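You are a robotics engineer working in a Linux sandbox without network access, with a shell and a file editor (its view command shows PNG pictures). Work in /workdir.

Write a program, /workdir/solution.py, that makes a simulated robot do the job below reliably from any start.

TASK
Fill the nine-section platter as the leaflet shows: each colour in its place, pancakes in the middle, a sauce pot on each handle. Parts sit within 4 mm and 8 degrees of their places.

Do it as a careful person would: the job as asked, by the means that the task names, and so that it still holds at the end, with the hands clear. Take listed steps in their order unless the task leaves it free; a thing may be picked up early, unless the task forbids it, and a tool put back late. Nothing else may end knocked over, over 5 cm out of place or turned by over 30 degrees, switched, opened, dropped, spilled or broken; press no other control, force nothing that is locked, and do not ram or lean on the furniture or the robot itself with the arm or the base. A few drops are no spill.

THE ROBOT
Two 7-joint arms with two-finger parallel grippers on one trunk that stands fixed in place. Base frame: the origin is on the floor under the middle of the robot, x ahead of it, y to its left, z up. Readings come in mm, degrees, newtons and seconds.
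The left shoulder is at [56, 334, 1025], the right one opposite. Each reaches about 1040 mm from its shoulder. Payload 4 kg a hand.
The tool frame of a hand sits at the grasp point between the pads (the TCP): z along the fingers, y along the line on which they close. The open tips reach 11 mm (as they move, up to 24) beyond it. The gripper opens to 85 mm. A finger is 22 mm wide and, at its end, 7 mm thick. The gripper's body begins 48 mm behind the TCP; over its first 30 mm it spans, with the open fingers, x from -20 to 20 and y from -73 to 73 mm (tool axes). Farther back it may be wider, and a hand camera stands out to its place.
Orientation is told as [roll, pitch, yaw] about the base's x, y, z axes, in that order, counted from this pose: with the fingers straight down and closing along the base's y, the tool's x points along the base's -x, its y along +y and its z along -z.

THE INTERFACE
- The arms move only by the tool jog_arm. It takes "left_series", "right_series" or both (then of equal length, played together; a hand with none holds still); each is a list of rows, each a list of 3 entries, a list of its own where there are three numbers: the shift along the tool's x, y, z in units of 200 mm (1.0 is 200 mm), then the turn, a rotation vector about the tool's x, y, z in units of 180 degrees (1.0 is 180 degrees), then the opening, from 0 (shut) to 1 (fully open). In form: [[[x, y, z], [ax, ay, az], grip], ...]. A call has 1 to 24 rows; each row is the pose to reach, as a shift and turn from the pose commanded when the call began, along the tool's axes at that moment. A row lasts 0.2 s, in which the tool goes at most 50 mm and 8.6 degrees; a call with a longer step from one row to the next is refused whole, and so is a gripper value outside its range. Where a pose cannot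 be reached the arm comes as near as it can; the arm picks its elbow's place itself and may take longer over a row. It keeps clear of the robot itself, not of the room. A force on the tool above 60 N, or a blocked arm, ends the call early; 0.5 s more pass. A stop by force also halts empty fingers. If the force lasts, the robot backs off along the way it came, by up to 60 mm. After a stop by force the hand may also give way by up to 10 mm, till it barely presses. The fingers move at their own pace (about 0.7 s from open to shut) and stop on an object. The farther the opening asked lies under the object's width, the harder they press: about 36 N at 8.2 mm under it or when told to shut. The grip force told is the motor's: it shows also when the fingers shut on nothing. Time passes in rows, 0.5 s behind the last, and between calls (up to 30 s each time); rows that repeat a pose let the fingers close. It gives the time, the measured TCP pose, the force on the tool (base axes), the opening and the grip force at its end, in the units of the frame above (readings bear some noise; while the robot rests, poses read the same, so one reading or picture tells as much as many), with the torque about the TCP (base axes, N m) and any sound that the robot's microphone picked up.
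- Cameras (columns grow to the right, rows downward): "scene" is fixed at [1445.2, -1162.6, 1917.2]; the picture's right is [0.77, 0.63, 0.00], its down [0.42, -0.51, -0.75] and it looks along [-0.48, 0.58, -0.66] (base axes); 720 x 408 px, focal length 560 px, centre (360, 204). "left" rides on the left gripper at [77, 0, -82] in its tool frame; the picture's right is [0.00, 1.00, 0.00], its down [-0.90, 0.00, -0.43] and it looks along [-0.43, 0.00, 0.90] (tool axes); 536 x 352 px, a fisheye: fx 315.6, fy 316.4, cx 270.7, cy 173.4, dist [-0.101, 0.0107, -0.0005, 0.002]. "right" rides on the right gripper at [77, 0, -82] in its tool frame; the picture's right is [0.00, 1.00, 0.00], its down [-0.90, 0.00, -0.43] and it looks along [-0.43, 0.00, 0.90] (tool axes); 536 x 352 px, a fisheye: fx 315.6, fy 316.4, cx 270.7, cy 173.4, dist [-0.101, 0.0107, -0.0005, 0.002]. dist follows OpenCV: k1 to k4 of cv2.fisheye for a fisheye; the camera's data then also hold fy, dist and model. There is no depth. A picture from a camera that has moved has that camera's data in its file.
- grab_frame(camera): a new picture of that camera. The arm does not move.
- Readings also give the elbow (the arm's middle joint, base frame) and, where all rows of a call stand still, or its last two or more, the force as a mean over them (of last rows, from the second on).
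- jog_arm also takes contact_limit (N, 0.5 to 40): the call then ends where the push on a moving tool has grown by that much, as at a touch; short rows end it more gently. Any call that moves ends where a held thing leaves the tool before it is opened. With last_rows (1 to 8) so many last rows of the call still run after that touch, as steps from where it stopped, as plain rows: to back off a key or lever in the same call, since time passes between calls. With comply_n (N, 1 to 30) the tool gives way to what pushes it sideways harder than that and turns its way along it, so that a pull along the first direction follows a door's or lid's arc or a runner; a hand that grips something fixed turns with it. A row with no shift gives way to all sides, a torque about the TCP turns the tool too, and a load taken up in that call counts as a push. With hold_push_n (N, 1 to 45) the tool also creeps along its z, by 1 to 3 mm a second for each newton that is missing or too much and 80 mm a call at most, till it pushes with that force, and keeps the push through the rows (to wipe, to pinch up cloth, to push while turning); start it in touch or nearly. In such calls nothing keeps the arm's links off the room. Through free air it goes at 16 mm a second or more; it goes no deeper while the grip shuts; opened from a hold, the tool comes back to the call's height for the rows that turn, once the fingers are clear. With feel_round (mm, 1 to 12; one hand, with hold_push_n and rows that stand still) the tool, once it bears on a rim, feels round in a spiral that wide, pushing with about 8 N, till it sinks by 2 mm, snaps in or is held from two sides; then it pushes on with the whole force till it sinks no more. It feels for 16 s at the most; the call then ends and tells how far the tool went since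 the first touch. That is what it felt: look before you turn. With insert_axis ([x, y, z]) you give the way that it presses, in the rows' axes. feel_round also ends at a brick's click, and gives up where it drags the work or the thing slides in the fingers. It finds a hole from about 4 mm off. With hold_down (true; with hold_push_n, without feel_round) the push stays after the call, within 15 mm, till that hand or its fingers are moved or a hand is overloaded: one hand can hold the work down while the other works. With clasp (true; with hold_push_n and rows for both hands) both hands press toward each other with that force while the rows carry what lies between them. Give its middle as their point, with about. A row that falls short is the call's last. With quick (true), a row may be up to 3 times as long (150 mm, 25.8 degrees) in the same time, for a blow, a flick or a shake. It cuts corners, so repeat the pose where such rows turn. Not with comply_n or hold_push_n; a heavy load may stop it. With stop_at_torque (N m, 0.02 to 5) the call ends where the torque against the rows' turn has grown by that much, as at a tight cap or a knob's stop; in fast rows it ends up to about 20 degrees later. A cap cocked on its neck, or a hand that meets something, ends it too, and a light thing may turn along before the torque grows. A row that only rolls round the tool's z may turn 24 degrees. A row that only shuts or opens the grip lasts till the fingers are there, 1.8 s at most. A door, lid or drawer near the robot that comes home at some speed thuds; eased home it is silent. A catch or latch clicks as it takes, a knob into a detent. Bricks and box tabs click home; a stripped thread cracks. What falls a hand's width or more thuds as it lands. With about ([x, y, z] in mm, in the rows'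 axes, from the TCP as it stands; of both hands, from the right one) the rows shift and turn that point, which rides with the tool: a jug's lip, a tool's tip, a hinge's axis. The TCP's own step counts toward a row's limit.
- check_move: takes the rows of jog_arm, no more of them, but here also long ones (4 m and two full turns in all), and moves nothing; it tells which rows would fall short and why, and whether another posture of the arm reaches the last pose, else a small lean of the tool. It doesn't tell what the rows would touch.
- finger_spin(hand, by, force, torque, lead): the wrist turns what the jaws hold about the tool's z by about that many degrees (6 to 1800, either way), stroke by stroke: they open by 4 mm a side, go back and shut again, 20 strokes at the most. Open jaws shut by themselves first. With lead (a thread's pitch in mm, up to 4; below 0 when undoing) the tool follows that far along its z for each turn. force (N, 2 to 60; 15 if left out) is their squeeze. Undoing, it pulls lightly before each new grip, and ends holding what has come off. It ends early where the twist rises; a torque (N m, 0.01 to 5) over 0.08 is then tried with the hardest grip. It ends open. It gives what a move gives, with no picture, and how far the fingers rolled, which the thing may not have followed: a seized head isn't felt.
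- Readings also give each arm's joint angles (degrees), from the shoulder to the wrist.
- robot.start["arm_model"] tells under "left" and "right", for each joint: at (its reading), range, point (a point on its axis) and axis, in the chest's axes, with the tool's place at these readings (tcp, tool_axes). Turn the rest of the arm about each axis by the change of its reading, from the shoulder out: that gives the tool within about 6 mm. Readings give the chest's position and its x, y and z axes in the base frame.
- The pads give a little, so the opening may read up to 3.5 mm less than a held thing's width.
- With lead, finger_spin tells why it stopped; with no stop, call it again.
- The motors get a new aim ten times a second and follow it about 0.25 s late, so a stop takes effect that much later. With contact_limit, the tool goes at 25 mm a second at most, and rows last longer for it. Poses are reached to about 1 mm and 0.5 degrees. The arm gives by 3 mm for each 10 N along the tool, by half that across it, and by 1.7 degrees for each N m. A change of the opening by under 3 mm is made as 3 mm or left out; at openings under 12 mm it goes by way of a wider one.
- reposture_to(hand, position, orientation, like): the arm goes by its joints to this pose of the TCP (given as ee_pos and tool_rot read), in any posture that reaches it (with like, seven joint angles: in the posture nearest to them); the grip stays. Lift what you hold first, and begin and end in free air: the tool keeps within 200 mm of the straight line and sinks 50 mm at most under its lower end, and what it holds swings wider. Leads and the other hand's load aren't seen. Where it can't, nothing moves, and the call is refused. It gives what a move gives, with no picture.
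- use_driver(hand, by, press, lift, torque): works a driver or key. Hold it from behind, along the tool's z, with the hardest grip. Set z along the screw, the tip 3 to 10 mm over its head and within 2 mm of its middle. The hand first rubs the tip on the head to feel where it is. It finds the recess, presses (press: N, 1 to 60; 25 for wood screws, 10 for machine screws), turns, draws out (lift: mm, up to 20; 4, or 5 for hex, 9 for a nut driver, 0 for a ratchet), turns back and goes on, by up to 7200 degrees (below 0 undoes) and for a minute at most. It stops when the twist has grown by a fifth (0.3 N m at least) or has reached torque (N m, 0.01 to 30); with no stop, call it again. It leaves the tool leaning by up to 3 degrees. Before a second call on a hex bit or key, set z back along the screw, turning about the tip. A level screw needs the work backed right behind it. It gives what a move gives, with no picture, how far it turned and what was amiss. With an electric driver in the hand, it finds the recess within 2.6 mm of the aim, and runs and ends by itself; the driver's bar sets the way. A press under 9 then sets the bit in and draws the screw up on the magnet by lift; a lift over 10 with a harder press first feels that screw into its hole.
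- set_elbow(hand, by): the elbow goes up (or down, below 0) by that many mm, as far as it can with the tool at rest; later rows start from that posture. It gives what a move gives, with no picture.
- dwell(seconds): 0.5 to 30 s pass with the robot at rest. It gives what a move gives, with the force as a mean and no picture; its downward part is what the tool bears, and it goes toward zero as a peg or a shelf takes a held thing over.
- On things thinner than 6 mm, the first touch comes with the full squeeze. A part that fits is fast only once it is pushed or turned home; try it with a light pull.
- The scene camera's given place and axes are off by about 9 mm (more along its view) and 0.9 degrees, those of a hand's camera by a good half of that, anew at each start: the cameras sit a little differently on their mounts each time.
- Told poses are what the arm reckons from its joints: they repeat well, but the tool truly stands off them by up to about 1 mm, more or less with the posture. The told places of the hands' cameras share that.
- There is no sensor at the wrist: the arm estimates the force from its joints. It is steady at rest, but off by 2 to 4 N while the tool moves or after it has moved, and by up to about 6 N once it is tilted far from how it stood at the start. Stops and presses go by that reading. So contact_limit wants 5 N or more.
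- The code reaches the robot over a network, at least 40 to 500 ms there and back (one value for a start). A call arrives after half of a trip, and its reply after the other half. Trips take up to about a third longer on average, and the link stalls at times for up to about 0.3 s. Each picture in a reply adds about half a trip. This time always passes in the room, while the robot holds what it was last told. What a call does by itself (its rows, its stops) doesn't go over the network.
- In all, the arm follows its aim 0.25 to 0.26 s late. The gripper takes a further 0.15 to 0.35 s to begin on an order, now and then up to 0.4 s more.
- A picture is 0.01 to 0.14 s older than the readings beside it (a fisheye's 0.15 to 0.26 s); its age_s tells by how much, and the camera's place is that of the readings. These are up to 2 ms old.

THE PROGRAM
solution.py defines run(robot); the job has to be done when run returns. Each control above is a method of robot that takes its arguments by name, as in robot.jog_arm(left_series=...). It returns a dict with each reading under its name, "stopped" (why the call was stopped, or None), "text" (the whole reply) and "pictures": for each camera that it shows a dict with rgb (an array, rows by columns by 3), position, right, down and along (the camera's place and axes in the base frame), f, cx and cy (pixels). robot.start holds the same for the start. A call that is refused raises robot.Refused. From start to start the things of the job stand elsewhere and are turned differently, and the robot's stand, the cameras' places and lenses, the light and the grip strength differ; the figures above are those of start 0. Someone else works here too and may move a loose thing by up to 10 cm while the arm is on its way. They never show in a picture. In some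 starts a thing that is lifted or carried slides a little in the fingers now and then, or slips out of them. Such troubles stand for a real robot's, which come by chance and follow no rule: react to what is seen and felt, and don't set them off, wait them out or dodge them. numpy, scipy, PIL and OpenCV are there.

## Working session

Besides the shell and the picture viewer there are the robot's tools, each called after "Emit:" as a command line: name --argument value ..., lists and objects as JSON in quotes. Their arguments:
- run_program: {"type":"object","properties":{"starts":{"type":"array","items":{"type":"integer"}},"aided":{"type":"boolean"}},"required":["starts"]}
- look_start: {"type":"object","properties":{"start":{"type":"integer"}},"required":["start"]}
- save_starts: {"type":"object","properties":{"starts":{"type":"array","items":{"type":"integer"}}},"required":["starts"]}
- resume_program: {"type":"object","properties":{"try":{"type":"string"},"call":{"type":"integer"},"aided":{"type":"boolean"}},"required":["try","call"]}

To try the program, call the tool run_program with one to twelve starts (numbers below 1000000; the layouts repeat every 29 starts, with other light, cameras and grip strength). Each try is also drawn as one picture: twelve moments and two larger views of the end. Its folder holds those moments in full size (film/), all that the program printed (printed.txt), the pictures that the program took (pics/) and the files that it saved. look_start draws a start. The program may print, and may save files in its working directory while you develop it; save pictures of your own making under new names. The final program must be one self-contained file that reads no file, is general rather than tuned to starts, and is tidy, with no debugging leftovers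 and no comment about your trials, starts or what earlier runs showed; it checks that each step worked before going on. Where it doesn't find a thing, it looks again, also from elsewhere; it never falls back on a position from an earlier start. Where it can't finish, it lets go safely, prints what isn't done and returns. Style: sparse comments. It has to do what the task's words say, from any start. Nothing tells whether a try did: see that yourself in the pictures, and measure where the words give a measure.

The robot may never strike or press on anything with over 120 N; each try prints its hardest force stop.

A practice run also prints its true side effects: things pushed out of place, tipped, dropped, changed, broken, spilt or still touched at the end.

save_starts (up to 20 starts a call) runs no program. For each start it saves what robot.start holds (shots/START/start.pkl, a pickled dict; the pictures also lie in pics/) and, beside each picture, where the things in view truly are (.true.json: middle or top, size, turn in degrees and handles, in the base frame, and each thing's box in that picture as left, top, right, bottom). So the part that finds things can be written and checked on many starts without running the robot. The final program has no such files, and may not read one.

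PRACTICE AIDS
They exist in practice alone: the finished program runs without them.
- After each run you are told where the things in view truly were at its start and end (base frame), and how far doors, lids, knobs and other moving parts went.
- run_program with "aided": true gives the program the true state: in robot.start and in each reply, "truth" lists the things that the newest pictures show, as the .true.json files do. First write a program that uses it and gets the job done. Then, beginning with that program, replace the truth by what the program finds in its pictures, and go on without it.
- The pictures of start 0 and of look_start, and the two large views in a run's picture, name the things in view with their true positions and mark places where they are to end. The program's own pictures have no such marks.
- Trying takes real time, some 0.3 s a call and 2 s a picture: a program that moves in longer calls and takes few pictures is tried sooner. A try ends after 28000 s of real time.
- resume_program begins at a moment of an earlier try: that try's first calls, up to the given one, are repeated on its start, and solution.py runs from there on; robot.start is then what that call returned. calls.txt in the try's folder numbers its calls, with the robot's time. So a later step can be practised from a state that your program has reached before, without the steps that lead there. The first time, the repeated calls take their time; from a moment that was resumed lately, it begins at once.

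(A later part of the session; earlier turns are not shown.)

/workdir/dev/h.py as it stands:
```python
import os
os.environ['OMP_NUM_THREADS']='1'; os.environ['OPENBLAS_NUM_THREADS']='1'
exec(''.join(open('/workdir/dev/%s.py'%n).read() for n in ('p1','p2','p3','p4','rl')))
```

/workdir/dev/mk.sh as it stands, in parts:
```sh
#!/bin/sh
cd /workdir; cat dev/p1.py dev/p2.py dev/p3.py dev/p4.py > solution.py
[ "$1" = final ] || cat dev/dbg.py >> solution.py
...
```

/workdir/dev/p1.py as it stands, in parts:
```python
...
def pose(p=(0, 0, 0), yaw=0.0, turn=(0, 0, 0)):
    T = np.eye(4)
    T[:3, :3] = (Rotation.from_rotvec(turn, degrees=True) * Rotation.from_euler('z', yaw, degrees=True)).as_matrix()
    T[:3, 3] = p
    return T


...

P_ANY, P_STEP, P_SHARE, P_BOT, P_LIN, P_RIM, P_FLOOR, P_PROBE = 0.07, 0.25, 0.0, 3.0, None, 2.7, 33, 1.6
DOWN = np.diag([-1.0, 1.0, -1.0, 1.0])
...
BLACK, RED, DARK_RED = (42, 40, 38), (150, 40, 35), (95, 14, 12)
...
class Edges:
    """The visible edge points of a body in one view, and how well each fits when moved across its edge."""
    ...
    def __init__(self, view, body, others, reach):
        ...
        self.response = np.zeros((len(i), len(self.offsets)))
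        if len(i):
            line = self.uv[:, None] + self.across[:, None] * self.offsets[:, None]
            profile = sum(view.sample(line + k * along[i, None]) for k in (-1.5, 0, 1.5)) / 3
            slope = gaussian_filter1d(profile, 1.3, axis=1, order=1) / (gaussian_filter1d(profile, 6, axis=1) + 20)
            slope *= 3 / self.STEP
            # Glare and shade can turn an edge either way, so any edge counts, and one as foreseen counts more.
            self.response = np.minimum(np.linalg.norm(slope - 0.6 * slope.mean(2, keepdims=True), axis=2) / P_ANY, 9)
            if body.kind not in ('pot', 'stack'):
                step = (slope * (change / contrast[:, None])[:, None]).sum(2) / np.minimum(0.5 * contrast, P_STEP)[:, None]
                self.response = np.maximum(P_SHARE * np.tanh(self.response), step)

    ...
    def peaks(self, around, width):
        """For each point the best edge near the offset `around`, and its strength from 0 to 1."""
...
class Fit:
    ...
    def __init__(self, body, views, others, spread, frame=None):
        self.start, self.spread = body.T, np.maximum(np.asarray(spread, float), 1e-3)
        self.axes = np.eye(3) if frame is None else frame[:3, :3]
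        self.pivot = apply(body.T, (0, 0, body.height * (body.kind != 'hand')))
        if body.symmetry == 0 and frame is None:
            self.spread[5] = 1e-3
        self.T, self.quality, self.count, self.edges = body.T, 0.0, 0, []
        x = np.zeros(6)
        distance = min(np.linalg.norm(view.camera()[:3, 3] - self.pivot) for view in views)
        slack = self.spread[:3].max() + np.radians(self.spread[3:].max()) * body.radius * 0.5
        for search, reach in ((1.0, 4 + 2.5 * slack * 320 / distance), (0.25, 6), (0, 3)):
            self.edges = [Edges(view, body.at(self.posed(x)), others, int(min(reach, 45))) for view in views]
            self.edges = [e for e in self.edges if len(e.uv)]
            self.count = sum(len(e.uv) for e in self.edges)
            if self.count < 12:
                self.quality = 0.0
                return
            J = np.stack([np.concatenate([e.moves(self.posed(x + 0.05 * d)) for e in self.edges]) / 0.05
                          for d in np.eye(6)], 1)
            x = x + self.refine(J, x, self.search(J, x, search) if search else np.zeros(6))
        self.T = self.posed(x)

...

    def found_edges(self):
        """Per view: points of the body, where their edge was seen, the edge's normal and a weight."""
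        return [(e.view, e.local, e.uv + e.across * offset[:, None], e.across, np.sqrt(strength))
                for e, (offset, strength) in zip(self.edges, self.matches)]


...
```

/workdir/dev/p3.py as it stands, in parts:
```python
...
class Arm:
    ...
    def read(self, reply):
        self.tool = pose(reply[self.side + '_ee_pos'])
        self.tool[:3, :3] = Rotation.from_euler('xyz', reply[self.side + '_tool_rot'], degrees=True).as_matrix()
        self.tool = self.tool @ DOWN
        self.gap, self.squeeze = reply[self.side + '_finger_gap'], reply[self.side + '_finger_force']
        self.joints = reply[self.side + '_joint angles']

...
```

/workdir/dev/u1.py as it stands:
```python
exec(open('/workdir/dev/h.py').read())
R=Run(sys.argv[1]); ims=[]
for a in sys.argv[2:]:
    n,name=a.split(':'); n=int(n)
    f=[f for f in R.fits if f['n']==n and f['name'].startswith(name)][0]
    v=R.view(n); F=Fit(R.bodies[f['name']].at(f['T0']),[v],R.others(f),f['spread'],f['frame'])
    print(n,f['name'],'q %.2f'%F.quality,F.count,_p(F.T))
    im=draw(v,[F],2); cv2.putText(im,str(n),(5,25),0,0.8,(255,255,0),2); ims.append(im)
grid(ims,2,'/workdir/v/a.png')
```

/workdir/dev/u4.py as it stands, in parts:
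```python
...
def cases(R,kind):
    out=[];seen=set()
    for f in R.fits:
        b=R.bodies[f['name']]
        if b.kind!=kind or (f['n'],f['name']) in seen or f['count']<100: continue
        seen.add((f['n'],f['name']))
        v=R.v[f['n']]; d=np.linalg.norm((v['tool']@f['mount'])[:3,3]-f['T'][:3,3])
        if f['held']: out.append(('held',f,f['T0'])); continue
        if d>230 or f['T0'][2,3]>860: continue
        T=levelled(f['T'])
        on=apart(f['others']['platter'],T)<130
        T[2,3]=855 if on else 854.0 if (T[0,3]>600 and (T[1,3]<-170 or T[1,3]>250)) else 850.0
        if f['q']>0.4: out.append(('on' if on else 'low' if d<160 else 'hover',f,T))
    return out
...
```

```bash
cd /workdir && python3 - <<'EOF'
s=open('dev/p1.py').read()
old=s[s.index("            x = x + self.refine(J, x, self.search"):s.index("    def found_edges(self):")]
new='''            results = [self.refine(J, x, step) for step in (self.search(J, x, search) if search else [np.zeros(6)])]
            x, self.quality, self.matches = max(results, key=lambda result: result[1] - self.penalty(result[0]))
        self.T = self.posed(x)

    def posed(self, x):
        return pose(self.pivot + self.axes @ x[:3], turn=self.axes @ x[3:]) @ pose(-self.pivot) @ self.start

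    def penalty(self, x):
        return P_PEN * ((x / self.spread) ** 2).sum(-1)

    def search(self, J, x, scale):
        """A few good and unlike steps from x, by ever finer random tries."""
        response = np.minimum(np.vstack([e.response for e in self.edges]), 1).astype(np.float32)
        rows, middle = np.arange(len(response)), (response.shape[1] - 1) / 2
        random = np.random.default_rng(0)
        best = np.zeros((1, 6))
        for width, share, n in ((7, 1.0, 2400), (5, 0.3, 1500), (3, 0.1, 900)):
            tries = best[np.arange(n) % len(best)] + random.normal(size=(n, 6)) * self.spread * share * scale
            tries = np.vstack([best, tries])
            moves = (tries @ J.T).astype(np.float32)
            near = gaussian_filter1d(maximum_filter1d(response, width, axis=1), width / 4, axis=1)
            near[:, [0, -1]] = 0
            k = np.clip(np.rint(moves / Edges.STEP + middle).astype(int), 0, response.shape[1] - 1)
            order, kept = np.argsort(self.penalty(x + tries) - near[rows, k].mean(1))[:300], []
            while len(order) and len(kept) < 12:
                kept.append(order[0])
                order = order[np.abs(moves[order] - moves[order[0]]).mean(1) > P_APART]
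            best = tries[kept]
        return best[:P_N]

    def refine(self, J, x, step):
        splits = np.cumsum([len(e.uv) for e in self.edges])[:-1]
        prior = np.diag(4 / self.spread ** 2)
        for width in (1.6, 1.2, 0.9, 0.8):
            matches = [e.peaks(now, width) for e, now in zip(self.edges, np.split(J @ step, splits))]
            offset, strength = (np.concatenate(a) for a in zip(*matches))
            for _ in range(2):
                weight = strength / (1 + ((offset - J @ step) / (0.7 * width)) ** 2) ** 2
                step = np.linalg.solve(J.T @ (J * weight[:, None]) + prior, J.T @ (weight * offset) - prior @ x)
        return x + step, float(np.mean(strength / (1 + (offset - J @ step) ** 4))), matches

'''
s=s.replace(old,new)
s=s.replace("P_PROBE = 0.07, 0.25, 0.0, 3.0, None, 2.7, 33, 1.6","P_PROBE = 0.05, 0.25, 0.75, 3.0, DARK_RED, 2.1, 31, 1.6\nP_PEN, P_APART, P_N = 0.004, 0.7, 8")
s=s.replace("P_ANY, P_STEP, P_SHARE, P_BOT","DARK_RED = (95, 14, 12)\nP_ANY, P_STEP, P_SHARE, P_BOT")
open('dev/p1.py','w').write(s)
EOF
time python3 dev/u4.py wedge "P_N=8" "P_PEN=0.01" "P_BOT=2" "P_BOT=4" "P_BOT=3;P_RIM=1.9" "P_RIM=2.3" "P_RIM=2.1;P_FLOOR=29" "P_FLOOR=31;verbose=1"
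```

```text
P_N=8
  held  n13 q 0.85 min 0.82 | dz -1.66 sd 2.01 | tilt 0.46 max 0.9 | rep 0.05 max 0.2 | false q 0.32 max 0.47
  hover n28 q 0.80 min 0.59 | dz -1.28 sd 2.39 | tilt 0.61 max 2.3 | rep 0.16 max 6.5 | false q 0.30 max 0.46
  low   n17 q 0.85 min 0.78 | dz 0.37 sd 0.26 | tilt 0.57 max 0.9 | rep 0.12 max 2.6 | false q 0.28 max 0.42
  on    n10 q 0.84 min 0.78 | dz 1.04 sd 0.44 | tilt 0.46 max 1.1 | rep 0.78 max 4.6 | false q 0.28 max 0.40
P_PEN=0.01
  held  n13 q 0.85 min 0.82 | dz -1.66 sd 2.01 | tilt 0.46 max 0.9 | rep 0.05 max 0.2 | false q 0.30 max 0.47
  hover n28 q 0.79 min 0.53 | dz -0.86 sd 1.85 | tilt 0.58 max 1.9 | rep 0.15 max 4.7 | false q 0.29 max 0.46
  low   n17 q 0.85 min 0.78 | dz 0.38 sd 0.28 | tilt 0.61 max 0.9 | rep 0.06 max 2.2 | false q 0.28 max 0.43
  on    n10 q 0.84 min 0.78 | dz 1.05 sd 0.46 | tilt 0.50 max 1.1 | rep 0.75 max 4.7 | false q 0.28 max 0.37
P_BOT=2
  held  n13 q 0.88 min 0.83 | dz -2.10 sd 2.01 | tilt 0.21 max 0.5 | rep 0.06 max 0.2 | false q 0.30 max 0.41
  hover n28 q 0.80 min 0.55 | dz -0.50 sd 1.17 | tilt 0.46 max 1.6 | rep 0.15 max 6.4 | false q 0.30 max 0.48
  low   n17 q 0.89 min 0.84 | dz 0.26 sd 0.16 | tilt 0.37 max 0.7 | rep 0.04 max 2.0 | false q 0.28 max 0.49
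  on    n10 q 0.84 min 0.78 | dz 0.92 sd 0.32 | tilt 0.49 max 1.2 | rep 0.85 max 4.7 | false q 0.28 max 0.38
P_BOT=4
  held  n13 q 0.84 min 0.81 | dz -1.15 sd 1.99 | tilt 0.96 max 1.5 | rep 0.09 max 2.8 | false q 0.31 max 0.46
  hover n28 q 0.78 min 0.61 | dz -0.76 sd 2.29 | tilt 0.97 max 2.2 | rep 0.22 max 6.4 | false q 0.28 max 0.47
  low   n17 q 0.81 min 0.74 | dz 0.22 sd 0.18 | tilt 0.50 max 1.4 | rep 0.12 max 4.3 | false q 0.27 max 0.35
  on    n10 q 0.83 min 0.78 | dz 1.18 sd 0.61 | tilt 0.46 max 1.2 | rep 0.76 max 4.7 | false q 0.28 max 0.37
P_BOT=3;P_RIM=1.9
  held  n13 q 0.85 min 0.82 | dz -1.80 sd 1.99 | tilt 0.60 max 1.1 | rep 0.05 max 0.2 | false q 0.31 max 0.47
  hover n28 q 0.79 min 0.52 | dz -0.82 sd 1.60 | tilt 0.69 max 2.3 | rep 0.15 max 5.0 | false q 0.29 max 0.45
  low   n17 q 0.84 min 0.78 | dz 0.24 sd 0.34 | tilt 0.51 max 0.9 | rep 0.06 max 3.5 | false q 0.28 max 0.46
  on    n10 q 0.83 min 0.73 | dz 0.61 sd 0.49 | tilt 0.25 max 0.9 | rep 0.93 max 4.9 | false q 0.27 max 0.38
P_RIM=2.3
  held  n13 q 0.83 min 0.78 | dz -1.55 sd 2.04 | tilt 0.37 max 0.8 | rep 0.07 max 0.2 | false q 0.30 max 0.47
  hover n28 q 0.79 min 0.54 | dz -0.54 sd 1.52 | tilt 0.52 max 2.0 | rep 0.16 max 7.0 | false q 0.29 max 0.45
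  low   n17 q 0.81 min 0.73 | dz 0.50 sd 0.28 | tilt 0.72 max 1.0 | rep 0.14 max 2.4 | false q 0.27 max 0.40
  on    n10 q 0.83 min 0.78 | dz 1.36 sd 0.52 | tilt 0.65 max 1.2 | rep 0.56 max 4.3 | false q 0.30 max 0.39
P_RIM=2.1;P_FLOOR=29
  held  n13 q 0.85 min 0.81 | dz -1.66 sd 2.01 | tilt 0.46 max 0.9 | rep 0.06 max 0.2 | false q 0.32 max 0.48
  hover n28 q 0.79 min 0.62 | dz -0.95 sd 2.15 | tilt 0.57 max 2.2 | rep 0.15 max 6.9 | false q 0.30 max 0.46
  low   n17 q 0.85 min 0.78 | dz 0.36 sd 0.25 | tilt 0.55 max 0.9 | rep 0.07 max 2.0 | false q 0.28 max 0.38
  on    n10 q 0.83 min 0.75 | dz 1.11 sd 0.39 | tilt 0.42 max 1.1 | rep 0.83 max 4.3 | false q 0.27 max 0.43
P_FLOOR=31;verbose=1
hover 47 beef [0.91 0.09 0.28 0.1  0.23]
hover 47 red cabbage [ 0.81 -0.2   0.47  0.54  0.3 ]
low 50 beef [0.9  0.69 0.56 0.17 0.33]
held 56 beef [0.85 0.39 0.46 0.06 0.32]
on 65 beef [0.79 1.59 0.65 0.38 0.33]
hover 68 red cabbage [0.89 0.1  0.45 0.02 0.2 ]
low 71 red cabbage [0.86 0.95 0.8  0.07 0.23]
held 76 red cabbage [ 0.87 -0.2   0.47  0.05  0.28]
on 85 red cabbage [0.86 1.79 0.73 2.49 0.24]
hover 87 egg yolk [ 0.87 -0.06  0.37  0.09  0.34]
hover 87 cucumber [0.81 0.07 0.19 0.53 0.39]
low 90 egg yolk [0.84 0.32 0.91 0.08 0.28]
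held 95 egg yolk [ 0.85 -5.72  0.9   0.1   0.24]
held 104 egg yolk [ 0.84 -1.59  0.34  0.05  0.22]
hover 117 cucumber [0.9  0.38 0.32 0.05 0.17]
low 120 cucumber [0.9  0.16 0.44 0.05 0.27]
held 124 cucumber [0.85 1.07 0.25 0.06 0.27]
on 133 cucumber [0.98 1.23 1.12 1.37 0.24]
hover 135 mushroom [0.93 0.42 0.68 0.08 0.4 ]
hover 135 red pepper [0.88 0.54 0.43 0.06 0.26]
low 138 mushroom [0.89 0.84 0.65 0.33 0.31]
held 143 mushroom [ 0.87 -0.98  0.35  0.05  0.4 ]
on 151 mushroom [0.8  1.3  0.5  0.37 0.36]
hover 153 red pepper [0.89 0.02 0.38 0.57 0.36]
low 156 red pepper [0.84 0.38 0.23 0.11 0.24]
hover 177 red pepper [ 0.85 -0.32  0.48  0.13  0.28]
low 180 red pepper [0.9  0.09 0.61 0.12 0.28]
hover 196 red pepper [ 0.85 -0.24  0.46  0.27  0.23]
low 199 red pepper [ 0.9  -0.12  0.52  0.05  0.32]
hover 219 red pepper [ 0.82 -0.48  0.45  0.17  0.33]
low 222 red pepper [0.89 0.2  0.47 0.02 0.32]
hover 238 red pepper [ 0.82 -0.39  0.52  0.15  0.29]
low 241 red pepper [0.89 0.13 0.55 0.02 0.27]
hover 258 egg yolk [0.9  0.49 0.53 0.16 0.19]
low 261 egg yolk [0.82 0.04 0.69 0.01 0.22]
held 266 egg yolk [ 0.82 -0.62  0.47  0.19  0.35]
on 275 egg yolk [0.83 0.24 0.6  0.72 0.37]
hover 277 carrot [ 0.53 -1.72  1.02  4.71  0.22]
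hover 281 carrot [ 0.53 -2.04  0.62  0.29  0.3 ]
hover 285 carrot [ 0.65 -5.66  1.94  0.12  0.23]
hover 289 carrot [ 0.55 -1.83  0.74  2.81  0.37]
hover 293 carrot [ 0.63 -5.62  1.89  0.55  0.23]
hover 297 carrot [ 0.57 -3.13  1.33  0.55  0.3 ]
hover 301 carrot [ 0.63 -5.52  1.89  0.67  0.46]
hover 305 egg white [0.9  0.13 0.29 0.06 0.33]
hover 305 carrot [0.74 0.14 0.87 0.27 0.42]
low 308 egg white [0.83 0.31 0.4  0.06 0.22]
held 313 egg white [ 0.83 -2.37  0.03  0.16  0.18]
held 320 egg white [ 0.86 -0.43  0.52  0.03  0.35]
hover 327 egg white [0.86 0.21 0.79 0.06 0.23]
low 330 egg white [0.79 0.49 0.67 2.2  0.2 ]
held 335 egg white [ 0.86 -5.02  0.65  0.04  0.27]
held 343 egg white [ 0.86 -1.4   0.34  0.05  0.47]
hover 349 egg white [0.84 0.21 0.8  0.16 0.28]
low 352 egg white [0.8  0.55 0.83 0.06 0.29]
hover 358 egg white [ 0.85 -0.09  0.81  0.06  0.29]
low 361 egg white [0.81 0.41 0.42 0.05 0.43]
hover 367 egg white [0.85 0.32 0.7  0.15 0.4 ]
low 370 egg white [0.8  0.53 0.66 0.05 0.3 ]
hover 376 egg white [0.84 0.18 0.98 0.1  0.21]
low 379 egg white [0.78 0.46 0.72 0.28 0.23]
held 384 egg white [ 0.87 -4.19  0.86  0.09  0.24]
held 393 egg white [ 0.84 -0.56  0.36  0.03  0.34]
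on 402 egg white [0.86 1.39 0.49 0.15 0.35]
on 638 mushroom [0.89 0.93 0.42 0.96 0.33]
on 651 mushroom [0.78 0.62 0.18 0.06 0.13]
on 673 mushroom [0.8  0.7  0.05 0.77 0.28]
on 686 mushroom [0.8  0.74 0.35 4.66 0.17]
  held  n13 q 0.85 min 0.82 | dz -1.66 sd 2.01 | tilt 0.46 max 0.9 | rep 0.05 max 0.2 | false q 0.30 max 0.47
  hover n28 q 0.79 min 0.53 | dz -0.86 sd 1.85 | tilt 0.58 max 1.9 | rep 0.15 max 4.7 | false q 0.29 max 0.46
  low   n17 q 0.85 min 0.78 | dz 0.38 sd 0.28 | tilt 0.61 max 0.9 | rep 0.06 max 2.2 | false q 0.28 max 0.43
  on    n10 q 0.84 min 0.78 | dz 1.05 sd 0.46 | tilt 0.50 max 1.1 | rep 0.75 max 4.7 | false q 0.28 max 0.37
real	0m54.191s
user	0m53.642s
sys	0m0.520s
```

```bash
cd /workdir && time python3 dev/u4.py wedge "P_PEN=0.007;P_BOT=1.5" "P_BOT=1" "P_BOT=1.5;P_SHARE=0.9" "P_SHARE=1.0" "P_ANY=0.035" "P_ANY=0.07" "P_ANY=0.05;P_STEP=0.6" "P_STEP=0.25;P_SHARE=0.9;P_RIM=2.0" 
```

```text
P_PEN=0.007;P_BOT=1.5
  held  n13 q 0.88 min 0.83 | dz -2.28 sd 2.00 | tilt 0.37 max 0.8 | rep 0.05 max 0.4 | false q 0.30 max 0.44
  hover n28 q 0.80 min 0.52 | dz -1.21 sd 1.97 | tilt 0.55 max 2.0 | rep 0.13 max 6.3 | false q 0.31 max 0.51
  low   n17 q 0.90 min 0.84 | dz 0.20 sd 0.16 | tilt 0.41 max 0.8 | rep 0.04 max 1.2 | false q 0.29 max 0.50
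  on    n10 q 0.84 min 0.79 | dz 0.89 sd 0.30 | tilt 0.49 max 1.3 | rep 0.81 max 4.7 | false q 0.29 max 0.43
P_BOT=1
  held  n13 q 0.88 min 0.83 | dz -2.43 sd 2.00 | tilt 0.54 max 1.0 | rep 0.07 max 2.8 | false q 0.29 max 0.39
  hover n28 q 0.81 min 0.55 | dz -0.93 sd 1.73 | tilt 0.71 max 1.9 | rep 0.13 max 6.2 | false q 0.31 max 0.50
  low   n17 q 0.90 min 0.85 | dz 0.13 sd 0.16 | tilt 0.56 max 0.9 | rep 0.04 max 0.2 | false q 0.28 max 0.47
  on    n10 q 0.84 min 0.79 | dz 0.84 sd 0.26 | tilt 0.47 max 1.5 | rep 0.84 max 4.7 | false q 0.29 max 0.38
P_BOT=1.5;P_SHARE=0.9
  held  n13 q 0.91 min 0.85 | dz -2.29 sd 2.00 | tilt 0.37 max 0.8 | rep 0.04 max 0.3 | false q 0.34 max 0.50
  hover n28 q 0.83 min 0.70 | dz -0.18 sd 0.27 | tilt 0.58 max 1.0 | rep 0.11 max 7.0 | false q 0.36 max 0.51
  low   n17 q 0.92 min 0.87 | dz 0.20 sd 0.16 | tilt 0.40 max 0.7 | rep 0.03 max 0.2 | false q 0.35 max 0.52
  on    n10 q 0.89 min 0.82 | dz 0.88 sd 0.31 | tilt 0.54 max 1.3 | rep 0.68 max 4.6 | false q 0.39 max 0.51
P_SHARE=1.0
  held  n13 q 0.93 min 0.86 | dz -2.27 sd 1.99 | tilt 0.33 max 0.8 | rep 0.05 max 2.9 | false q 0.41 max 0.55
  hover n28 q 0.85 min 0.72 | dz -0.17 sd 0.27 | tilt 0.57 max 1.0 | rep 0.13 max 7.1 | false q 0.40 max 0.57
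  low   n17 q 0.93 min 0.88 | dz 0.21 sd 0.16 | tilt 0.39 max 0.7 | rep 0.04 max 0.2 | false q 0.38 max 0.55
  on    n10 q 0.93 min 0.88 | dz 0.94 sd 0.24 | tilt 0.53 max 1.4 | rep 1.70 max 6.3 | false q 0.43 max 0.59
P_ANY=0.035
  held  n13 q 0.89 min 0.76 | dz -2.16 sd 1.73 | tilt 0.42 max 0.7 | rep 0.06 max 2.3 | false q 0.44 max 0.53
  hover n28 q 0.85 min 0.73 | dz -0.18 sd 0.27 | tilt 0.57 max 1.0 | rep 0.12 max 6.0 | false q 0.43 max 0.61
  low   n17 q 0.92 min 0.88 | dz 0.14 sd 0.15 | tilt 0.41 max 0.6 | rep 0.04 max 2.3 | false q 0.43 max 0.55
  on    n10 q 0.93 min 0.85 | dz 0.58 sd 0.48 | tilt 0.69 max 1.9 | rep 2.13 max 6.2 | false q 0.47 max 0.60
P_ANY=0.07
  held  n13 q 0.93 min 0.86 | dz -2.25 sd 2.02 | tilt 0.34 max 0.8 | rep 0.04 max 2.9 | false q 0.34 max 0.42
  hover n28 q 0.85 min 0.74 | dz -0.18 sd 0.27 | tilt 0.58 max 1.0 | rep 0.11 max 7.0 | false q 0.36 max 0.54
  low   n17 q 0.93 min 0.89 | dz 0.22 sd 0.17 | tilt 0.45 max 0.8 | rep 0.04 max 2.8 | false q 0.34 max 0.52
  on    n10 q 0.92 min 0.84 | dz 0.95 sd 0.26 | tilt 0.45 max 1.3 | rep 0.33 max 6.4 | false q 0.40 max 0.55
P_ANY=0.05;P_STEP=0.6
  held  n13 q 0.92 min 0.86 | dz -2.26 sd 2.00 | tilt 0.32 max 0.8 | rep 0.05 max 2.5 | false q 0.39 max 0.47
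  hover n28 q 0.86 min 0.75 | dz -0.22 sd 0.28 | tilt 0.35 max 0.9 | rep 0.13 max 5.3 | false q 0.40 max 0.58
  low   n17 q 0.93 min 0.88 | dz 0.21 sd 0.16 | tilt 0.37 max 0.7 | rep 0.03 max 0.2 | false q 0.39 max 0.58
  on    n10 q 0.93 min 0.86 | dz 0.81 sd 0.28 | tilt 0.56 max 1.2 | rep 0.33 max 6.1 | false q 0.43 max 0.57
P_STEP=0.25;P_SHARE=0.9;P_RIM=2.0
  held  n13 q 0.90 min 0.85 | dz -2.38 sd 1.98 | tilt 0.35 max 0.6 | rep 0.04 max 2.7 | false q 0.35 max 0.48
  hover n28 q 0.82 min 0.54 | dz -0.43 sd 0.83 | tilt 0.48 max 1.0 | rep 0.12 max 7.0 | false q 0.35 max 0.53
  low   n17 q 0.92 min 0.87 | dz 0.11 sd 0.15 | tilt 0.35 max 0.7 | rep 0.03 max 0.2 | false q 0.35 max 0.56
  on    n10 q 0.90 min 0.82 | dz 0.71 sd 0.28 | tilt 0.61 max 1.2 | rep 0.64 max 4.9 | false q 0.34 max 0.48
real	1m2.961s
user	1m2.029s
sys	0m0.513s
```

```bash
cd /workdir && sed -i "s/P_PROBE = 0.05, 0.25, 0.75, 3.0, DARK_RED, 2.1, 31, 1.6/P_PROBE = 0.06, 0.35, 0.92, 1.8, DARK_RED, 2.1, 31, 1.6/; s/P_PEN, P_APART, P_N = 0.004/P_PEN, P_APART, P_N = 0.007/" dev/p1.py && sed -i "s/            if body.kind not in ('pot', 'stack'):/            if True:/" dev/p1.py && sed -i "s/f\['count'\]<100/f['count']<(100 if kind=='wedge' else 30)/; s/if d>230 or f\['T0'\]\[2,3\]>860/if d>260 or f['T0'][2,3]>860/" dev/u4.py && python3 dev/u4.py wedge "pass" && for k in centre pot stack; do python3 dev/u4.py $k "verbose=1" | tail -22; done; cat dev/t7.py; cat dev/t1.py
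```

```text
pass
  held  n13 q 0.90 min 0.84 | dz -2.14 sd 2.01 | tilt 0.26 max 0.6 | rep 0.05 max 0.2 | false q 0.35 max 0.47
  hover n29 q 0.83 min 0.56 | dz -0.24 sd 0.48 | tilt 0.53 max 1.1 | rep 0.14 max 7.1 | false q 0.35 max 0.52
  low   n17 q 0.92 min 0.87 | dz 0.26 sd 0.17 | tilt 0.40 max 0.7 | rep 0.04 max 0.2 | false q 0.33 max 0.52
  on    n30 q 0.83 min 0.69 | dz 0.59 sd 0.33 | tilt 0.91 max 2.0 | rep 0.40 max 4.3 | false q 0.40 max 0.66
verbose=1
hover 408 eight-sided dish [0.86 0.33 0.59 0.11 0.2 ]
hover 411 eight-sided dish [0.77 0.81 0.66 0.09 0.3 ]
held 415 eight-sided dish [ 0.82 -0.16  0.42  0.03  0.38]
held 418 eight-sided dish [0.89 0.01 0.17 0.02 0.31]
hover 431 eight-sided dish [0.87 0.02 0.32 0.12 0.29]
hover 434 eight-sided dish [0.89 0.72 0.33 0.02 0.26]
held 439 eight-sided dish [0.86 0.21 0.09 0.07 0.4 ]
on 445 eight-sided dish [0.88 0.94 0.56 0.21 0.46]
on 504 eight-sided dish [0.8  0.77 0.91 1.55 0.41]
on 638 eight-sided dish [0.84 0.99 1.07 0.74 0.46]
on 651 eight-sided dish [0.86 0.53 0.7  2.54 0.39]
on 662 eight-sided dish [0.76 0.8  0.89 2.14 0.39]
on 673 eight-sided dish [0.82 1.1  0.31 0.9  0.38]
on 686 eight-sided dish [0.8  0.84 1.19 2.78 0.33]
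  held  n3 q 0.86 min 0.82 | dz 0.02 sd 0.15 | tilt 0.17 max 0.4 | rep 0.03 max 0.1 | false q 0.36 max 0.40
  hover n4 q 0.85 min 0.77 | dz 0.47 sd 0.31 | tilt 0.46 max 0.7 | rep 0.10 max 0.1 | false q 0.26 max 0.30
  on    n7 q 0.82 min 0.76 | dz 0.85 sd 0.17 | tilt 0.89 max 1.2 | rep 1.55 max 2.8 | false q 0.40 max 0.46
low 547 soy [0.96 0.25 0.21 0.15 0.22]
held 551 soy [0.98 1.06 0.45 0.03 0.4 ]
held 553 soy [ 0.93 -0.68  0.23  0.09  0.24]
hover 562 soy [0.98 0.41 0.19 0.17 0.09]
low 565 soy [0.97 0.42 0.11 0.21 0.3 ]
held 569 soy [0.98 0.99 0.61 0.26 0.3 ]
held 571 soy [ 0.93 -0.8   0.11  0.04  0.16]
hover 580 soy [0.99 0.1  0.12 0.54 0.26]
low 583 soy [0.96 0.37 0.16 0.26 0.29]
held 588 soy [0.96 1.07 0.57 0.03 0.35]
held 590 soy [ 0.9  -0.62  0.17  0.25  0.16]
hover 599 soy [0.99 0.07 0.09 0.29 0.2 ]
low 602 soy [0.97 0.4  0.17 0.07 0.31]
held 607 soy [0.98 0.88 0.49 0.2  0.31]
held 609 soy [ 0.92 -0.9   0.14  0.01  0.22]
hover 618 soy [0.98 0.14 0.13 0.06 0.25]
low 621 soy [0.97 0.3  0.17 0.15 0.18]
held 625 soy [0.98 1.08 0.64 0.31 0.38]
held 627 soy [ 0.89 -0.61  0.14  0.08  0.2 ]
  held  n17 q 0.94 min 0.84 | dz 0.02 sd 0.97 | tilt 0.45 max 1.2 | rep 0.13 max 0.3 | false q 0.27 max 0.40
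  hover n12 q 0.92 min 0.70 | dz -0.35 sd 0.63 | tilt 0.22 max 3.2 | rep 0.35 max 1.0 | false q 0.18 max 0.26
  low   n9 q 0.95 min 0.90 | dz 0.25 sd 0.20 | tilt 0.17 max 0.7 | rep 0.15 max 0.3 | false q 0.26 max 0.31
verbose=1
hover 408 pancakes [ 0.84 -0.4   1.8   0.96  0.17]
hover 447 pancakes [ 0.89 -0.73  0.85  1.45  0.23]
low 450 pancakes [ 0.77 -1.    2.03  0.58  0.19]
held 455 pancakes [ 0.59 -0.79  0.45  2.1   0.26]
  held  n1 q 0.59 min 0.59 | dz -0.79 sd 0.00 | tilt 0.45 max 0.5 | rep 2.10 max 2.1 | false q 0.26 max 0.26
  hover n2 q 0.86 min 0.84 | dz -0.56 sd 0.16 | tilt 1.33 max 1.8 | rep 1.20 max 1.4 | false q 0.20 max 0.23
  low   n1 q 0.77 min 0.77 | dz -1.00 sd 0.00 | tilt 2.03 max 2.0 | rep 0.58 max 0.6 | false q 0.19 max 0.19
exec(open('/workdir/dev/p1.py').read()+open('/workdir/dev/p2.py').read()); exec(open('/workdir/dev/tl.py').read())
CAL=pickle.load(open('/workdir/dev/cal.pkl','rb')); parts=make_parts(); P=make_platter()
for path in RUNS:
    arms,V,T=load(path); print(path)
    vs=[v for v in V if v.tag=='sweep']
    for h,a in arms.items(): a.white=np.median([v.background() for v in V if v.arm is a and v.tag in('sweep','cal')],0)
    for kind in ('platter','wedge','centre','stack','pot'):
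        if kind=='wedge':
            for h in arms: arms[h].mount=CAL[path,h]
        kin=[P] if kind=='platter' else [p for p in parts.values() if p.kind==kind]
        t=time.time(); S=sightings(vs,kin,[] if kind=='platter' else [P.at(T['platter'])],852); out=[]
        for s in S:
            n=min(s.gaps,key=s.gaps.get); e=s.T[:3,3]-T[n][:3,3] if n in T else np.full(3,999); sym=kin[0].symmetry; g=sorted(s.gaps.values())
            ye=wrap(yaw_of(s.T)-yaw_of(T[n]),sym) if sym and n in T else 0
            out.append('%s q%.2f c%.2f/%.2f e%.1f,%.1f,%.0f'%(n[:5],s.quality,g[0],g[min(1,len(g)-1)],np.hypot(*e[:2]),e[2],ye))
        print('  ',kind,len(S),'%.1fs'%(time.time()-t),' | '.join(out))
exec(open('/workdir/dev/p1.py').read()); exec(open('/workdir/dev/tl.py').read())
P=make_platter(); CAL={}
for path in RUNS:
    arms,V,T=load(path)
    for h,a in arms.items():
        vs=[v for v in V if v.arm is a and v.tag=='cal']; t=time.time()
        R=calibrate(a,vs,P.at(shifted(T['platter'],(3,-3,0))@pose(yaw=1.5)))
        d=a.mount@inv(CAMERA_MOUNT)
        pf=[Fit(make_pads(v.gap,v.tool),[v],[],[1,1,1,.01,.01,.01],v.tool) for v in vs]
        pl=[Fit(P.at(R),[v],[],[2,2,2,.01,.01,1]) for v in vs]
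        print(path[-18:-8],h[0],a.mount[:3,3]-CAMERA_MOUNT[:3,3],rotvec(d),'plat',R[:3,3]-T['platter'][:3,3],round(wrap(yaw_of(R)-yaw_of(T['platter'])),1),'pads',np.mean([(inv(v.tool)@f.T)[:3,3] for v,f in zip(vs,pf)],0),'q',np.array([f.quality for f in pf+pl]),'scat',np.std([f.T[:3,3] for f in pl],0),round(time.time()-t,1))
        CAL[path,h]=a.mount
pickle.dump(CAL,open('/workdir/dev/cal.pkl','wb'))
grid([draw(vs[0],[pf[0],pl[0]]),draw(vs[1],[pf[1],pl[1]])],2,'/workdir/v/a.png')
```

```bash
cd /workdir && export OMP_NUM_THREADS=1 OPENBLAS_NUM_THREADS=1 && sed -i "s/^QUALITY_LIMIT = .*/QUALITY_LIMIT = {'platter': 0.6, 'wedge': 0.6, 'centre': 0.6, 'stack': 0.5, 'pot': 0.55}/" dev/p2.py && python3 dev/t1.py | cut -c1-210 && python3 dev/t7.py | cut -c1-330; python3 dev/u1.py 008 447:pan 450:pan 455:pan 462:pan
```

```text
06_start13 l [ 5.81  3.65 -0.97] [-0.03 -0.59 -0.41] plat [-0.65 -0.42  0.57] 0.5 pads [-0.02  0.02  0.01] q [1.   1.   0.98 0.95 0.94 0.96] scat [0.26 0.72 0.5 ] 1.1
06_start13 r [-4.27  1.57  8.51] [1.13 0.   0.55] plat [ 2.4  -1.    1.86] -0.2 pads [-0.01  0.02  0.01] q [0.9  0.85 0.91 0.84 0.92 0.8 ] scat [1.28 0.64 0.44] 0.9
06_start24 l [  0.15   3.87 -10.03] [-0.22 -0.09  0.16] plat [0.35 1.83 0.34] -0.5 pads [-0.   -0.01  0.01] q [1.   1.   1.   0.95 0.9  0.95] scat [0.11 0.06 0.04] 0.9
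06_start24 r [-4.03 -1.35  3.23] [ 0.37 -0.07 -0.32] plat [0.77 1.19 2.53] -0.4 pads [ 0.03  0.01 -0.06] q [0.88 0.95 0.83 0.82 0.89 0.82] scat [0.16 0.25 0.25] 0.8
006_start5 l [ 1.42 -1.33 -4.86] [-0.06  0.36  0.46] plat [0.02 0.02 0.09] -0.5 pads [ 0.05  0.01 -0.06] q [0.88 0.98 0.95 0.95 0.93 0.96] scat [0.04 0.12 0.08] 0.9
006_start5 r [ 4.8   1.58 -9.31] [-0.32  0.1   0.1 ] plat [ 0.07 -0.22 -0.31] -0.6 pads [ 0.03  0.01 -0.03] q [1.   1.   0.95 0.93 0.93 0.91] scat [0.14 0.21 0.16] 0.8
07_start16 l [ 4.92  1.1  -1.19] [ 0.05  0.47 -0.13] plat [-0.27  0.76 -0.32] 0.3 pads [ 0.06  0.01 -0.06] q [0.97 1.   0.96 0.89 0.94 0.89] scat [0.19 0.37 0.19] 0.8
07_start16 r [-3.78  0.89 -1.26] [ 0.34 -0.57  0.05] plat [-1.79  0.77 -0.38] 0.1 pads [-0.01 -0.    0.02] q [0.76 1.   0.86 0.92 0.95 0.95] scat [0.22 0.44 0.16] 0.8
07_start19 l [1.75 5.9  1.67] [-0.23  0.25 -0.34] plat [ 0.09  0.13 -0.23] 0.3 pads [-0. -0. -0.] q [0.99 1.   0.99 0.92 0.92 0.94] scat [0.06 0.09 0.18] 0.8
07_start19 r [-2.74  0.73  3.34] [0.51 0.23 0.16] plat [-0.27  0.   -1.  ] 0.2 pads [ 0.02  0.   -0.02] q [0.96 0.99 0.89 0.91 0.95 0.93] scat [0.11 0.15 0.05] 0.8
07_start25 l [  2.94   4.75 -11.03] [-0.32  0.18 -0.13] plat [-0.07 -0.11  0.66] 0.3 pads [ 0.06  0.01 -0.08] q [0.97 1.   0.94 0.94 0.95 0.94] scat [0.09 0.17 0.27] 0.8
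07_start25 r [-1.98 -4.28 -5.66] [0.4  0.45 0.07] plat [-0.77  0.06  0.33] 0.3 pads [0.   0.01 0.02] q [0.76 1.   0.93 0.91 0.95 0.93] scat [0.13 0.18 0.15] 0.9
07_start27 l [-9.1   2.5   4.87] [-0.2  -0.1  -0.09] plat [-0.35  0.99  0.25] -0.3 pads [ 0.05  0.01 -0.04] q [0.92 0.84 0.94 0.9  0.84 0.86] scat [0.04 0.08 0.08] 1.0
07_start27 r [-8.19  5.89  6.96] [-0.19 -0.65 -0.18] plat [0.58 0.55 0.17] -0.5 pads [ 0.03 -0.   -0.02] q [0.95 0.99 0.94 0.85 0.85 0.89] scat [0.04 0.05 0.05] 0.9
07_start53 l [ 3.05 -1.58  7.6 ] [-0.53  0.01  0.01] plat [ 0.21 -1.34  1.06] -0.4 pads [-0.06  0.    0.04] q [1.   1.   1.   0.97 0.95 0.97] scat [0.4  0.18 0.27] 1.0
07_start53 r [ 1.47  1.31 -2.47] [ 0.43 -0.05 -0.1 ] plat [ 1.74 -1.36  0.73] -0.8 pads [ 0.1   0.06 -0.16] q [0.85 0.96 0.87 0.88 0.93 0.83] scat [0.1  0.39 0.52] 0.9
007_start7 l [0.19 3.82 4.48] [-0.81  0.19 -0.12] plat [0.53 0.07 0.21] 0.5 pads [ 0.04  0.01 -0.05] q [0.98 1.   0.9  0.89 0.89 0.89] scat [0.18 0.1  0.79] 1.1
007_start7 r [-5.92  5.01  5.06] [-0.24 -0.54  0.15] plat [-0.17  0.23  0.15] 0.5 pads [-0.02  0.01 -0.01] q [0.81 0.99 0.92 0.9  0.91 0.93] scat [0.56 0.67 0.52] 0.9
/workdir/runs/006_start13/log.pkl
   platter 1 0.5s platt q0.99 c0.32/0.32 e7.4,-2.5,0
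   wedge 8 2.1s red p q0.93 c0.18/0.52 e1.3,-3.0,-0 | carro q0.96 c0.17/0.27 e2.9,-1.7,1 | red c q0.87 c0.15/0.44 e1.5,-2.4,-1 | mushr q0.81 c0.12/0.42 e1.7,-1.9,0 | cucum q0.82 c0.17/0.48 e2.5,-2.8,-0 | egg y q0.78 c0.16/0.27 e1.7,-1.1,-1 | egg w q0.80 c0.08/0.46 e2.8,-0.5,1 | beef q0.75 c0.02/0.38 e2.5,-2.8,-0
   centre 1 1.2s eight q0.91 c0.31/0.31 e3.7,-1.6,0
   stack 1 0.4s panca q0.84 c0.12/0.12 e2.7,-1.5,0
   pot 2 0.9s soy q0.96 c0.36/0.93 e2.1,-0.2,0 | musta q0.56 c0.37/1.03 e4.4,-2.4,0
/workdir/runs/006_start24/log.pkl
   platter 1 0.5s platt q0.97 c0.30/0.30 e7.2,-10.4,-0
   wedge 8 2.1s cucum q0.88 c0.04/0.48 e2.0,-0.6,-0 | red p q0.92 c0.16/0.42 e2.2,-3.0,0 | carro q0.89 c0.18/0.28 e5.2,-1.0,-0 | red c q0.82 c0.15/0.43 e1.8,-1.4,0 | egg y q0.84 c0.06/0.24 e1.7,-1.2,-0 | egg w q0.87 c0.11/0.45 e6.0,-0.1,-1 | beef q0.74 c0.16/0.34 e1.0,-0.8,-0 | mushr q0.77 c0.20/0.49 e0.2,-0.7,-1
   centre 1 1.0s eight q0.90 c0.30/0.30 e1.9,-0.2,-1
   stack 2 0.4s panca q0.75 c0.17/0.17 e5.0,-1.1,0 | panca q0.57 c0.64/0.64 e165.3,-1.9,0
   pot 3 1.1s soy q0.91 c0.22/0.87 e1.7,-0.9,0 | soy q0.57 c0.97/1.52 e510.1,-2.0,0 | musta q0.70 c0.24/0.80 e9.1,-4.1,0
/workdir/runs/006_start5/log.pkl
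   platter 1 0.3s platt q0.98 c0.53/0.53 e3.0,-4.7,-0
   wedge 7 1.8s carro q0.92 c0.10/0.25 e0.7,-2.3,-0 | egg w q0.93 c0.09/0.46 e0.7,-1.2,-0 | red c q0.91 c0.11/0.47 e0.7,-3.0,0 | egg y q0.90 c0.09/0.30 e1.0,-2.6,-0 | cucum q0.93 c0.09/0.44 e0.9,-1.9,-0 | beef q0.76 c0.15/0.37 e0.2,-1.3,0 | mushr q0.98 c0.08/0.38 e2.0,-2.0,-0
   centre 1 0.9s eight q0.91 c0.23/0.23 e0.7,-0.6,-2
   stack 1 0.4s panca q0.85 c0.23/0.23 e0.3,-1.2,0
   pot 4 1.0s soy q0.94 c0.30/0.94 e0.3,-0.9,0 | musta q0.69 c0.34/0.83 e1.4,-2.2,0 | soy q0.58 c0.54/1.25 e139.8,-1.9,0 | soy q0.58 c0.75/1.40 e350.8,-2.7,0
/workdir/runs/007_start16/log.pkl
   platter 1 0.3s platt q0.93 c0.23/0.23 e5.8,-1.6,0
   wedge 7 1.6s carro q0.97 c0.16/0.28 e1.2,-1.3,-0 | egg w q0.93 c0.12/0.44 e1.6,-0.8,-0 | beef q0.90 c0.15/0.36 e3.1,-2.9,0 | red c q0.90 c0.02/0.48 e2.9,-2.8,0 | egg y q0.93 c0.16/0.35 e3.5,-2.2,0 | cucum q0.83 c0.11/0.42 e3.9,-2.1,-1 | mushr q0.89 c0.17/0.42 e6.1,-1.8,-0
   centre 2 0.9s eight q0.94 c0.24/0.24 e1.5,-0.3,-2 | eight q0.66 c1.00/1.00 e601.6,-1.1,-7
   stack 1 0.4s panca q0.86 c0.08/0.08 e0.5,-1.1,0
   pot 3 1.0s soy q0.94 c0.43/0.97 e0.5,0.3,0 | musta q0.83 c0.40/0.64 e3.1,-3.5,0 | soy q0.57 c0.41/1.12 e351.1,-2.6,0
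/workdir/runs/007_start19/log.pkl
   platter 1 0.4s platt q0.97 c0.31/0.31 e7.6,1.1,-0
   wedge 7 1.7s red c q0.92 c0.13/0.47 e0.4,-3.0,0 | carro q0.84 c0.19/0.29 e0.2,-2.3,-1 | egg w q0.90 c0.02/0.51 e0.7,-1.5,0 | egg y q0.87 c0.09/0.30 e1.2,-2.2,-0 | cucum q0.86 c0.09/0.43 e0.9,-1.1,1 | beef q0.73 c0.15/0.41 e0.2,-1.0,1 | mushr q0.93 c0.10/0.41 e2.7,-2.0,0
   centre 1 0.9s eight q0.90 c0.13/0.13 e0.3,-1.2,0
   stack 2 0.3s panca q0.82 c0.11/0.11 e1.0,-1.4,0 | panca q0.55 c0.42/0.42 e496.7,-1.6,0
   pot 3 1.0s soy q0.99 c0.32/1.04 e0.5,-0.9,0 | soy q0.59 c0.48/1.19 e441.6,-2.4,0 | musta q0.57 c0.31/0.76 e2.3,-2.1,0
/workdir/runs/007_start25/log.pkl
   platter 1 0.3s platt q0.93 c0.29/0.29 e5.1,-4.2,1
   wedge 7 1.6s red c q0.95 c0.11/0.51 e0.8,-2.8,-0 | egg y q0.94 c0.18/0.37 e1.7,-2.6,0 | egg w q0.84 c0.08/0.47 e0.2,-0.5,0 | beef q0.75 c0.14/0.37 e1.1,-2.3,-1 | cucum q0.88 c0.17/0.38 e2.1,-2.8,0 | carro q0.69 c0.18/0.37 e0.9,-1.9,-1 | mushr q0.81 c0.20/0.42 e2.5,-1.2,-1
   centre 1 0.8s eight q0.95 c0.21/0.21 e1.3,0.1,1
   stack 1 0.4s panca q0.86 c0.05/0.05 e0.3,-0.8,0
   pot 3 0.9s soy q0.77 c0.19/0.88 e1.5,-1.7,0 | musta q0.60 c0.81/1.30 e244.6,-2.1,0 | musta q0.60 c0.31/0.67 e1.2,-2.0,0
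/workdir/runs/007_start27/log.pkl
   platter 1 0.5s platt q0.89 c0.38/0.38 e8.9,4.6,-0
   wedge 8 1.8s egg w q0.90 c0.07/0.46 e0.6,-0.7,-1 | carro q0.80 c0.17/0.30 e0.1,-2.7,-0 | red c q0.85 c0.13/0.51 e2.2,-2.9,0 | cucum q0.80 c0.22/0.46 e1.3,-2.0,-0 | egg y q0.77 c0.14/0.28 e1.0,-1.5,-1 | beef q0.77 c0.11/0.36 e0.8,-2.9,0 | mushr q0.73 c0.11/0.42 e1.7,-1.3,-0 | red p q0.71 c0.23/0.38 e0.8,-1.4,-0
   centre 1 1.0s eight q0.78 c0.33/0.33 e1.2,-0.4,1
   stack 1 0.4s panca q0.75 c0.07/0.07 e0.3,-1.3,0
   pot 3 1.1s soy q0.80 c0.13/0.85 e1.8,-1.8,0 | musta q0.70 c0.28/0.60 e3.5,-4.0,0 | soy q0.59 c0.49/1.20 e452.5,-2.1,0
/workdir/runs/007_start53/log.pkl
   platter 1 0.5s platt q0.98 c0.25/0.25 e5.0,7.5,-0
   wedge 8 2.0s cucum q0.95 c0.07/0.45 e1.0,-0.7,-0 | red c q0.90 c0.17/0.44 e1.9,-2.1,0 | carro q0.91 c0.21/0.28 e3.1,-2.1,-0 | egg y q0.80 c0.10/0.23 e1.5,-0.6,-1 | egg w q0.89 c0.11/0.46 e3.5,-1.6,-0 | red p q0.87 c0.17/0.42 e0.4,-2.3,0 | mushr q0.82 c0.19/0.50 e1.1,-1.1,-0 | beef q0.78 c0.19/0.34 e1.2,-0.8,-0
   centre 1 1.2s eight q0.97 c0.32/0.32 e2.2,0.5,-0
   stack 1 0.5s panca q0.71 c0.22/0.22 e1.3,-0.9,0
   pot 2 1.2s soy q0.90 c0.20/0.89 e2.4,0.8,0 | musta q0.57 c0.28/0.77 e0.3,-2.1,0
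/workdir/runs/007_start7/log.pkl
   platter 1 0.5s platt q0.93 c0.27/0.27 e9.0,5.6,1
   wedge 8 2.1s red c q0.92 c0.09/0.49 e1.5,-3.9,0 | carro q0.81 c0.19/0.29 e1.3,-2.1,1 | egg w q0.83 c0.07/0.49 e2.5,-1.6,0 | egg y q0.82 c0.15/0.27 e1.6,-2.4,-0 | cucum q0.82 c0.12/0.50 e1.5,-2.1,-0 | beef q0.82 c0.07/0.38 e2.3,-2.7,-0 | red p q0.85 c0.11/0.43 e2.5,-3.7,1 | mushr q0.75 c0.02/0.39 e2.6,-1.4,-0
   centre 1 1.0s eight q0.93 c0.33/0.33 e1.1,-0.7,0
   stack 2 0.4s panca q0.82 c0.21/0.21 e0.6,-1.0,0 | panca q0.53 c0.64/0.64 e70.5,-4.4,0
   pot 3 1.0s soy q0.89 c0.27/0.95 e0.7,-1.2,0 | musta q0.65 c0.26/0.71 e0.2,-1.4,0 | soy q0.57 c0.57/1.22 e344.5,-2.3,0
447 pancakes q 0.86 46 (706.0 348.3 853.4|180.0 t0.0)
450 pancakes q 0.69 48 (705.3 348.0 853.4|180.0 t0.0)
455 pancakes q 0.56 35 (568.4 13.7 913.9|128.7 t0.2)
462 pancakes q 0.73 33 (566.5 14.6 885.3|128.6 t0.0)
```

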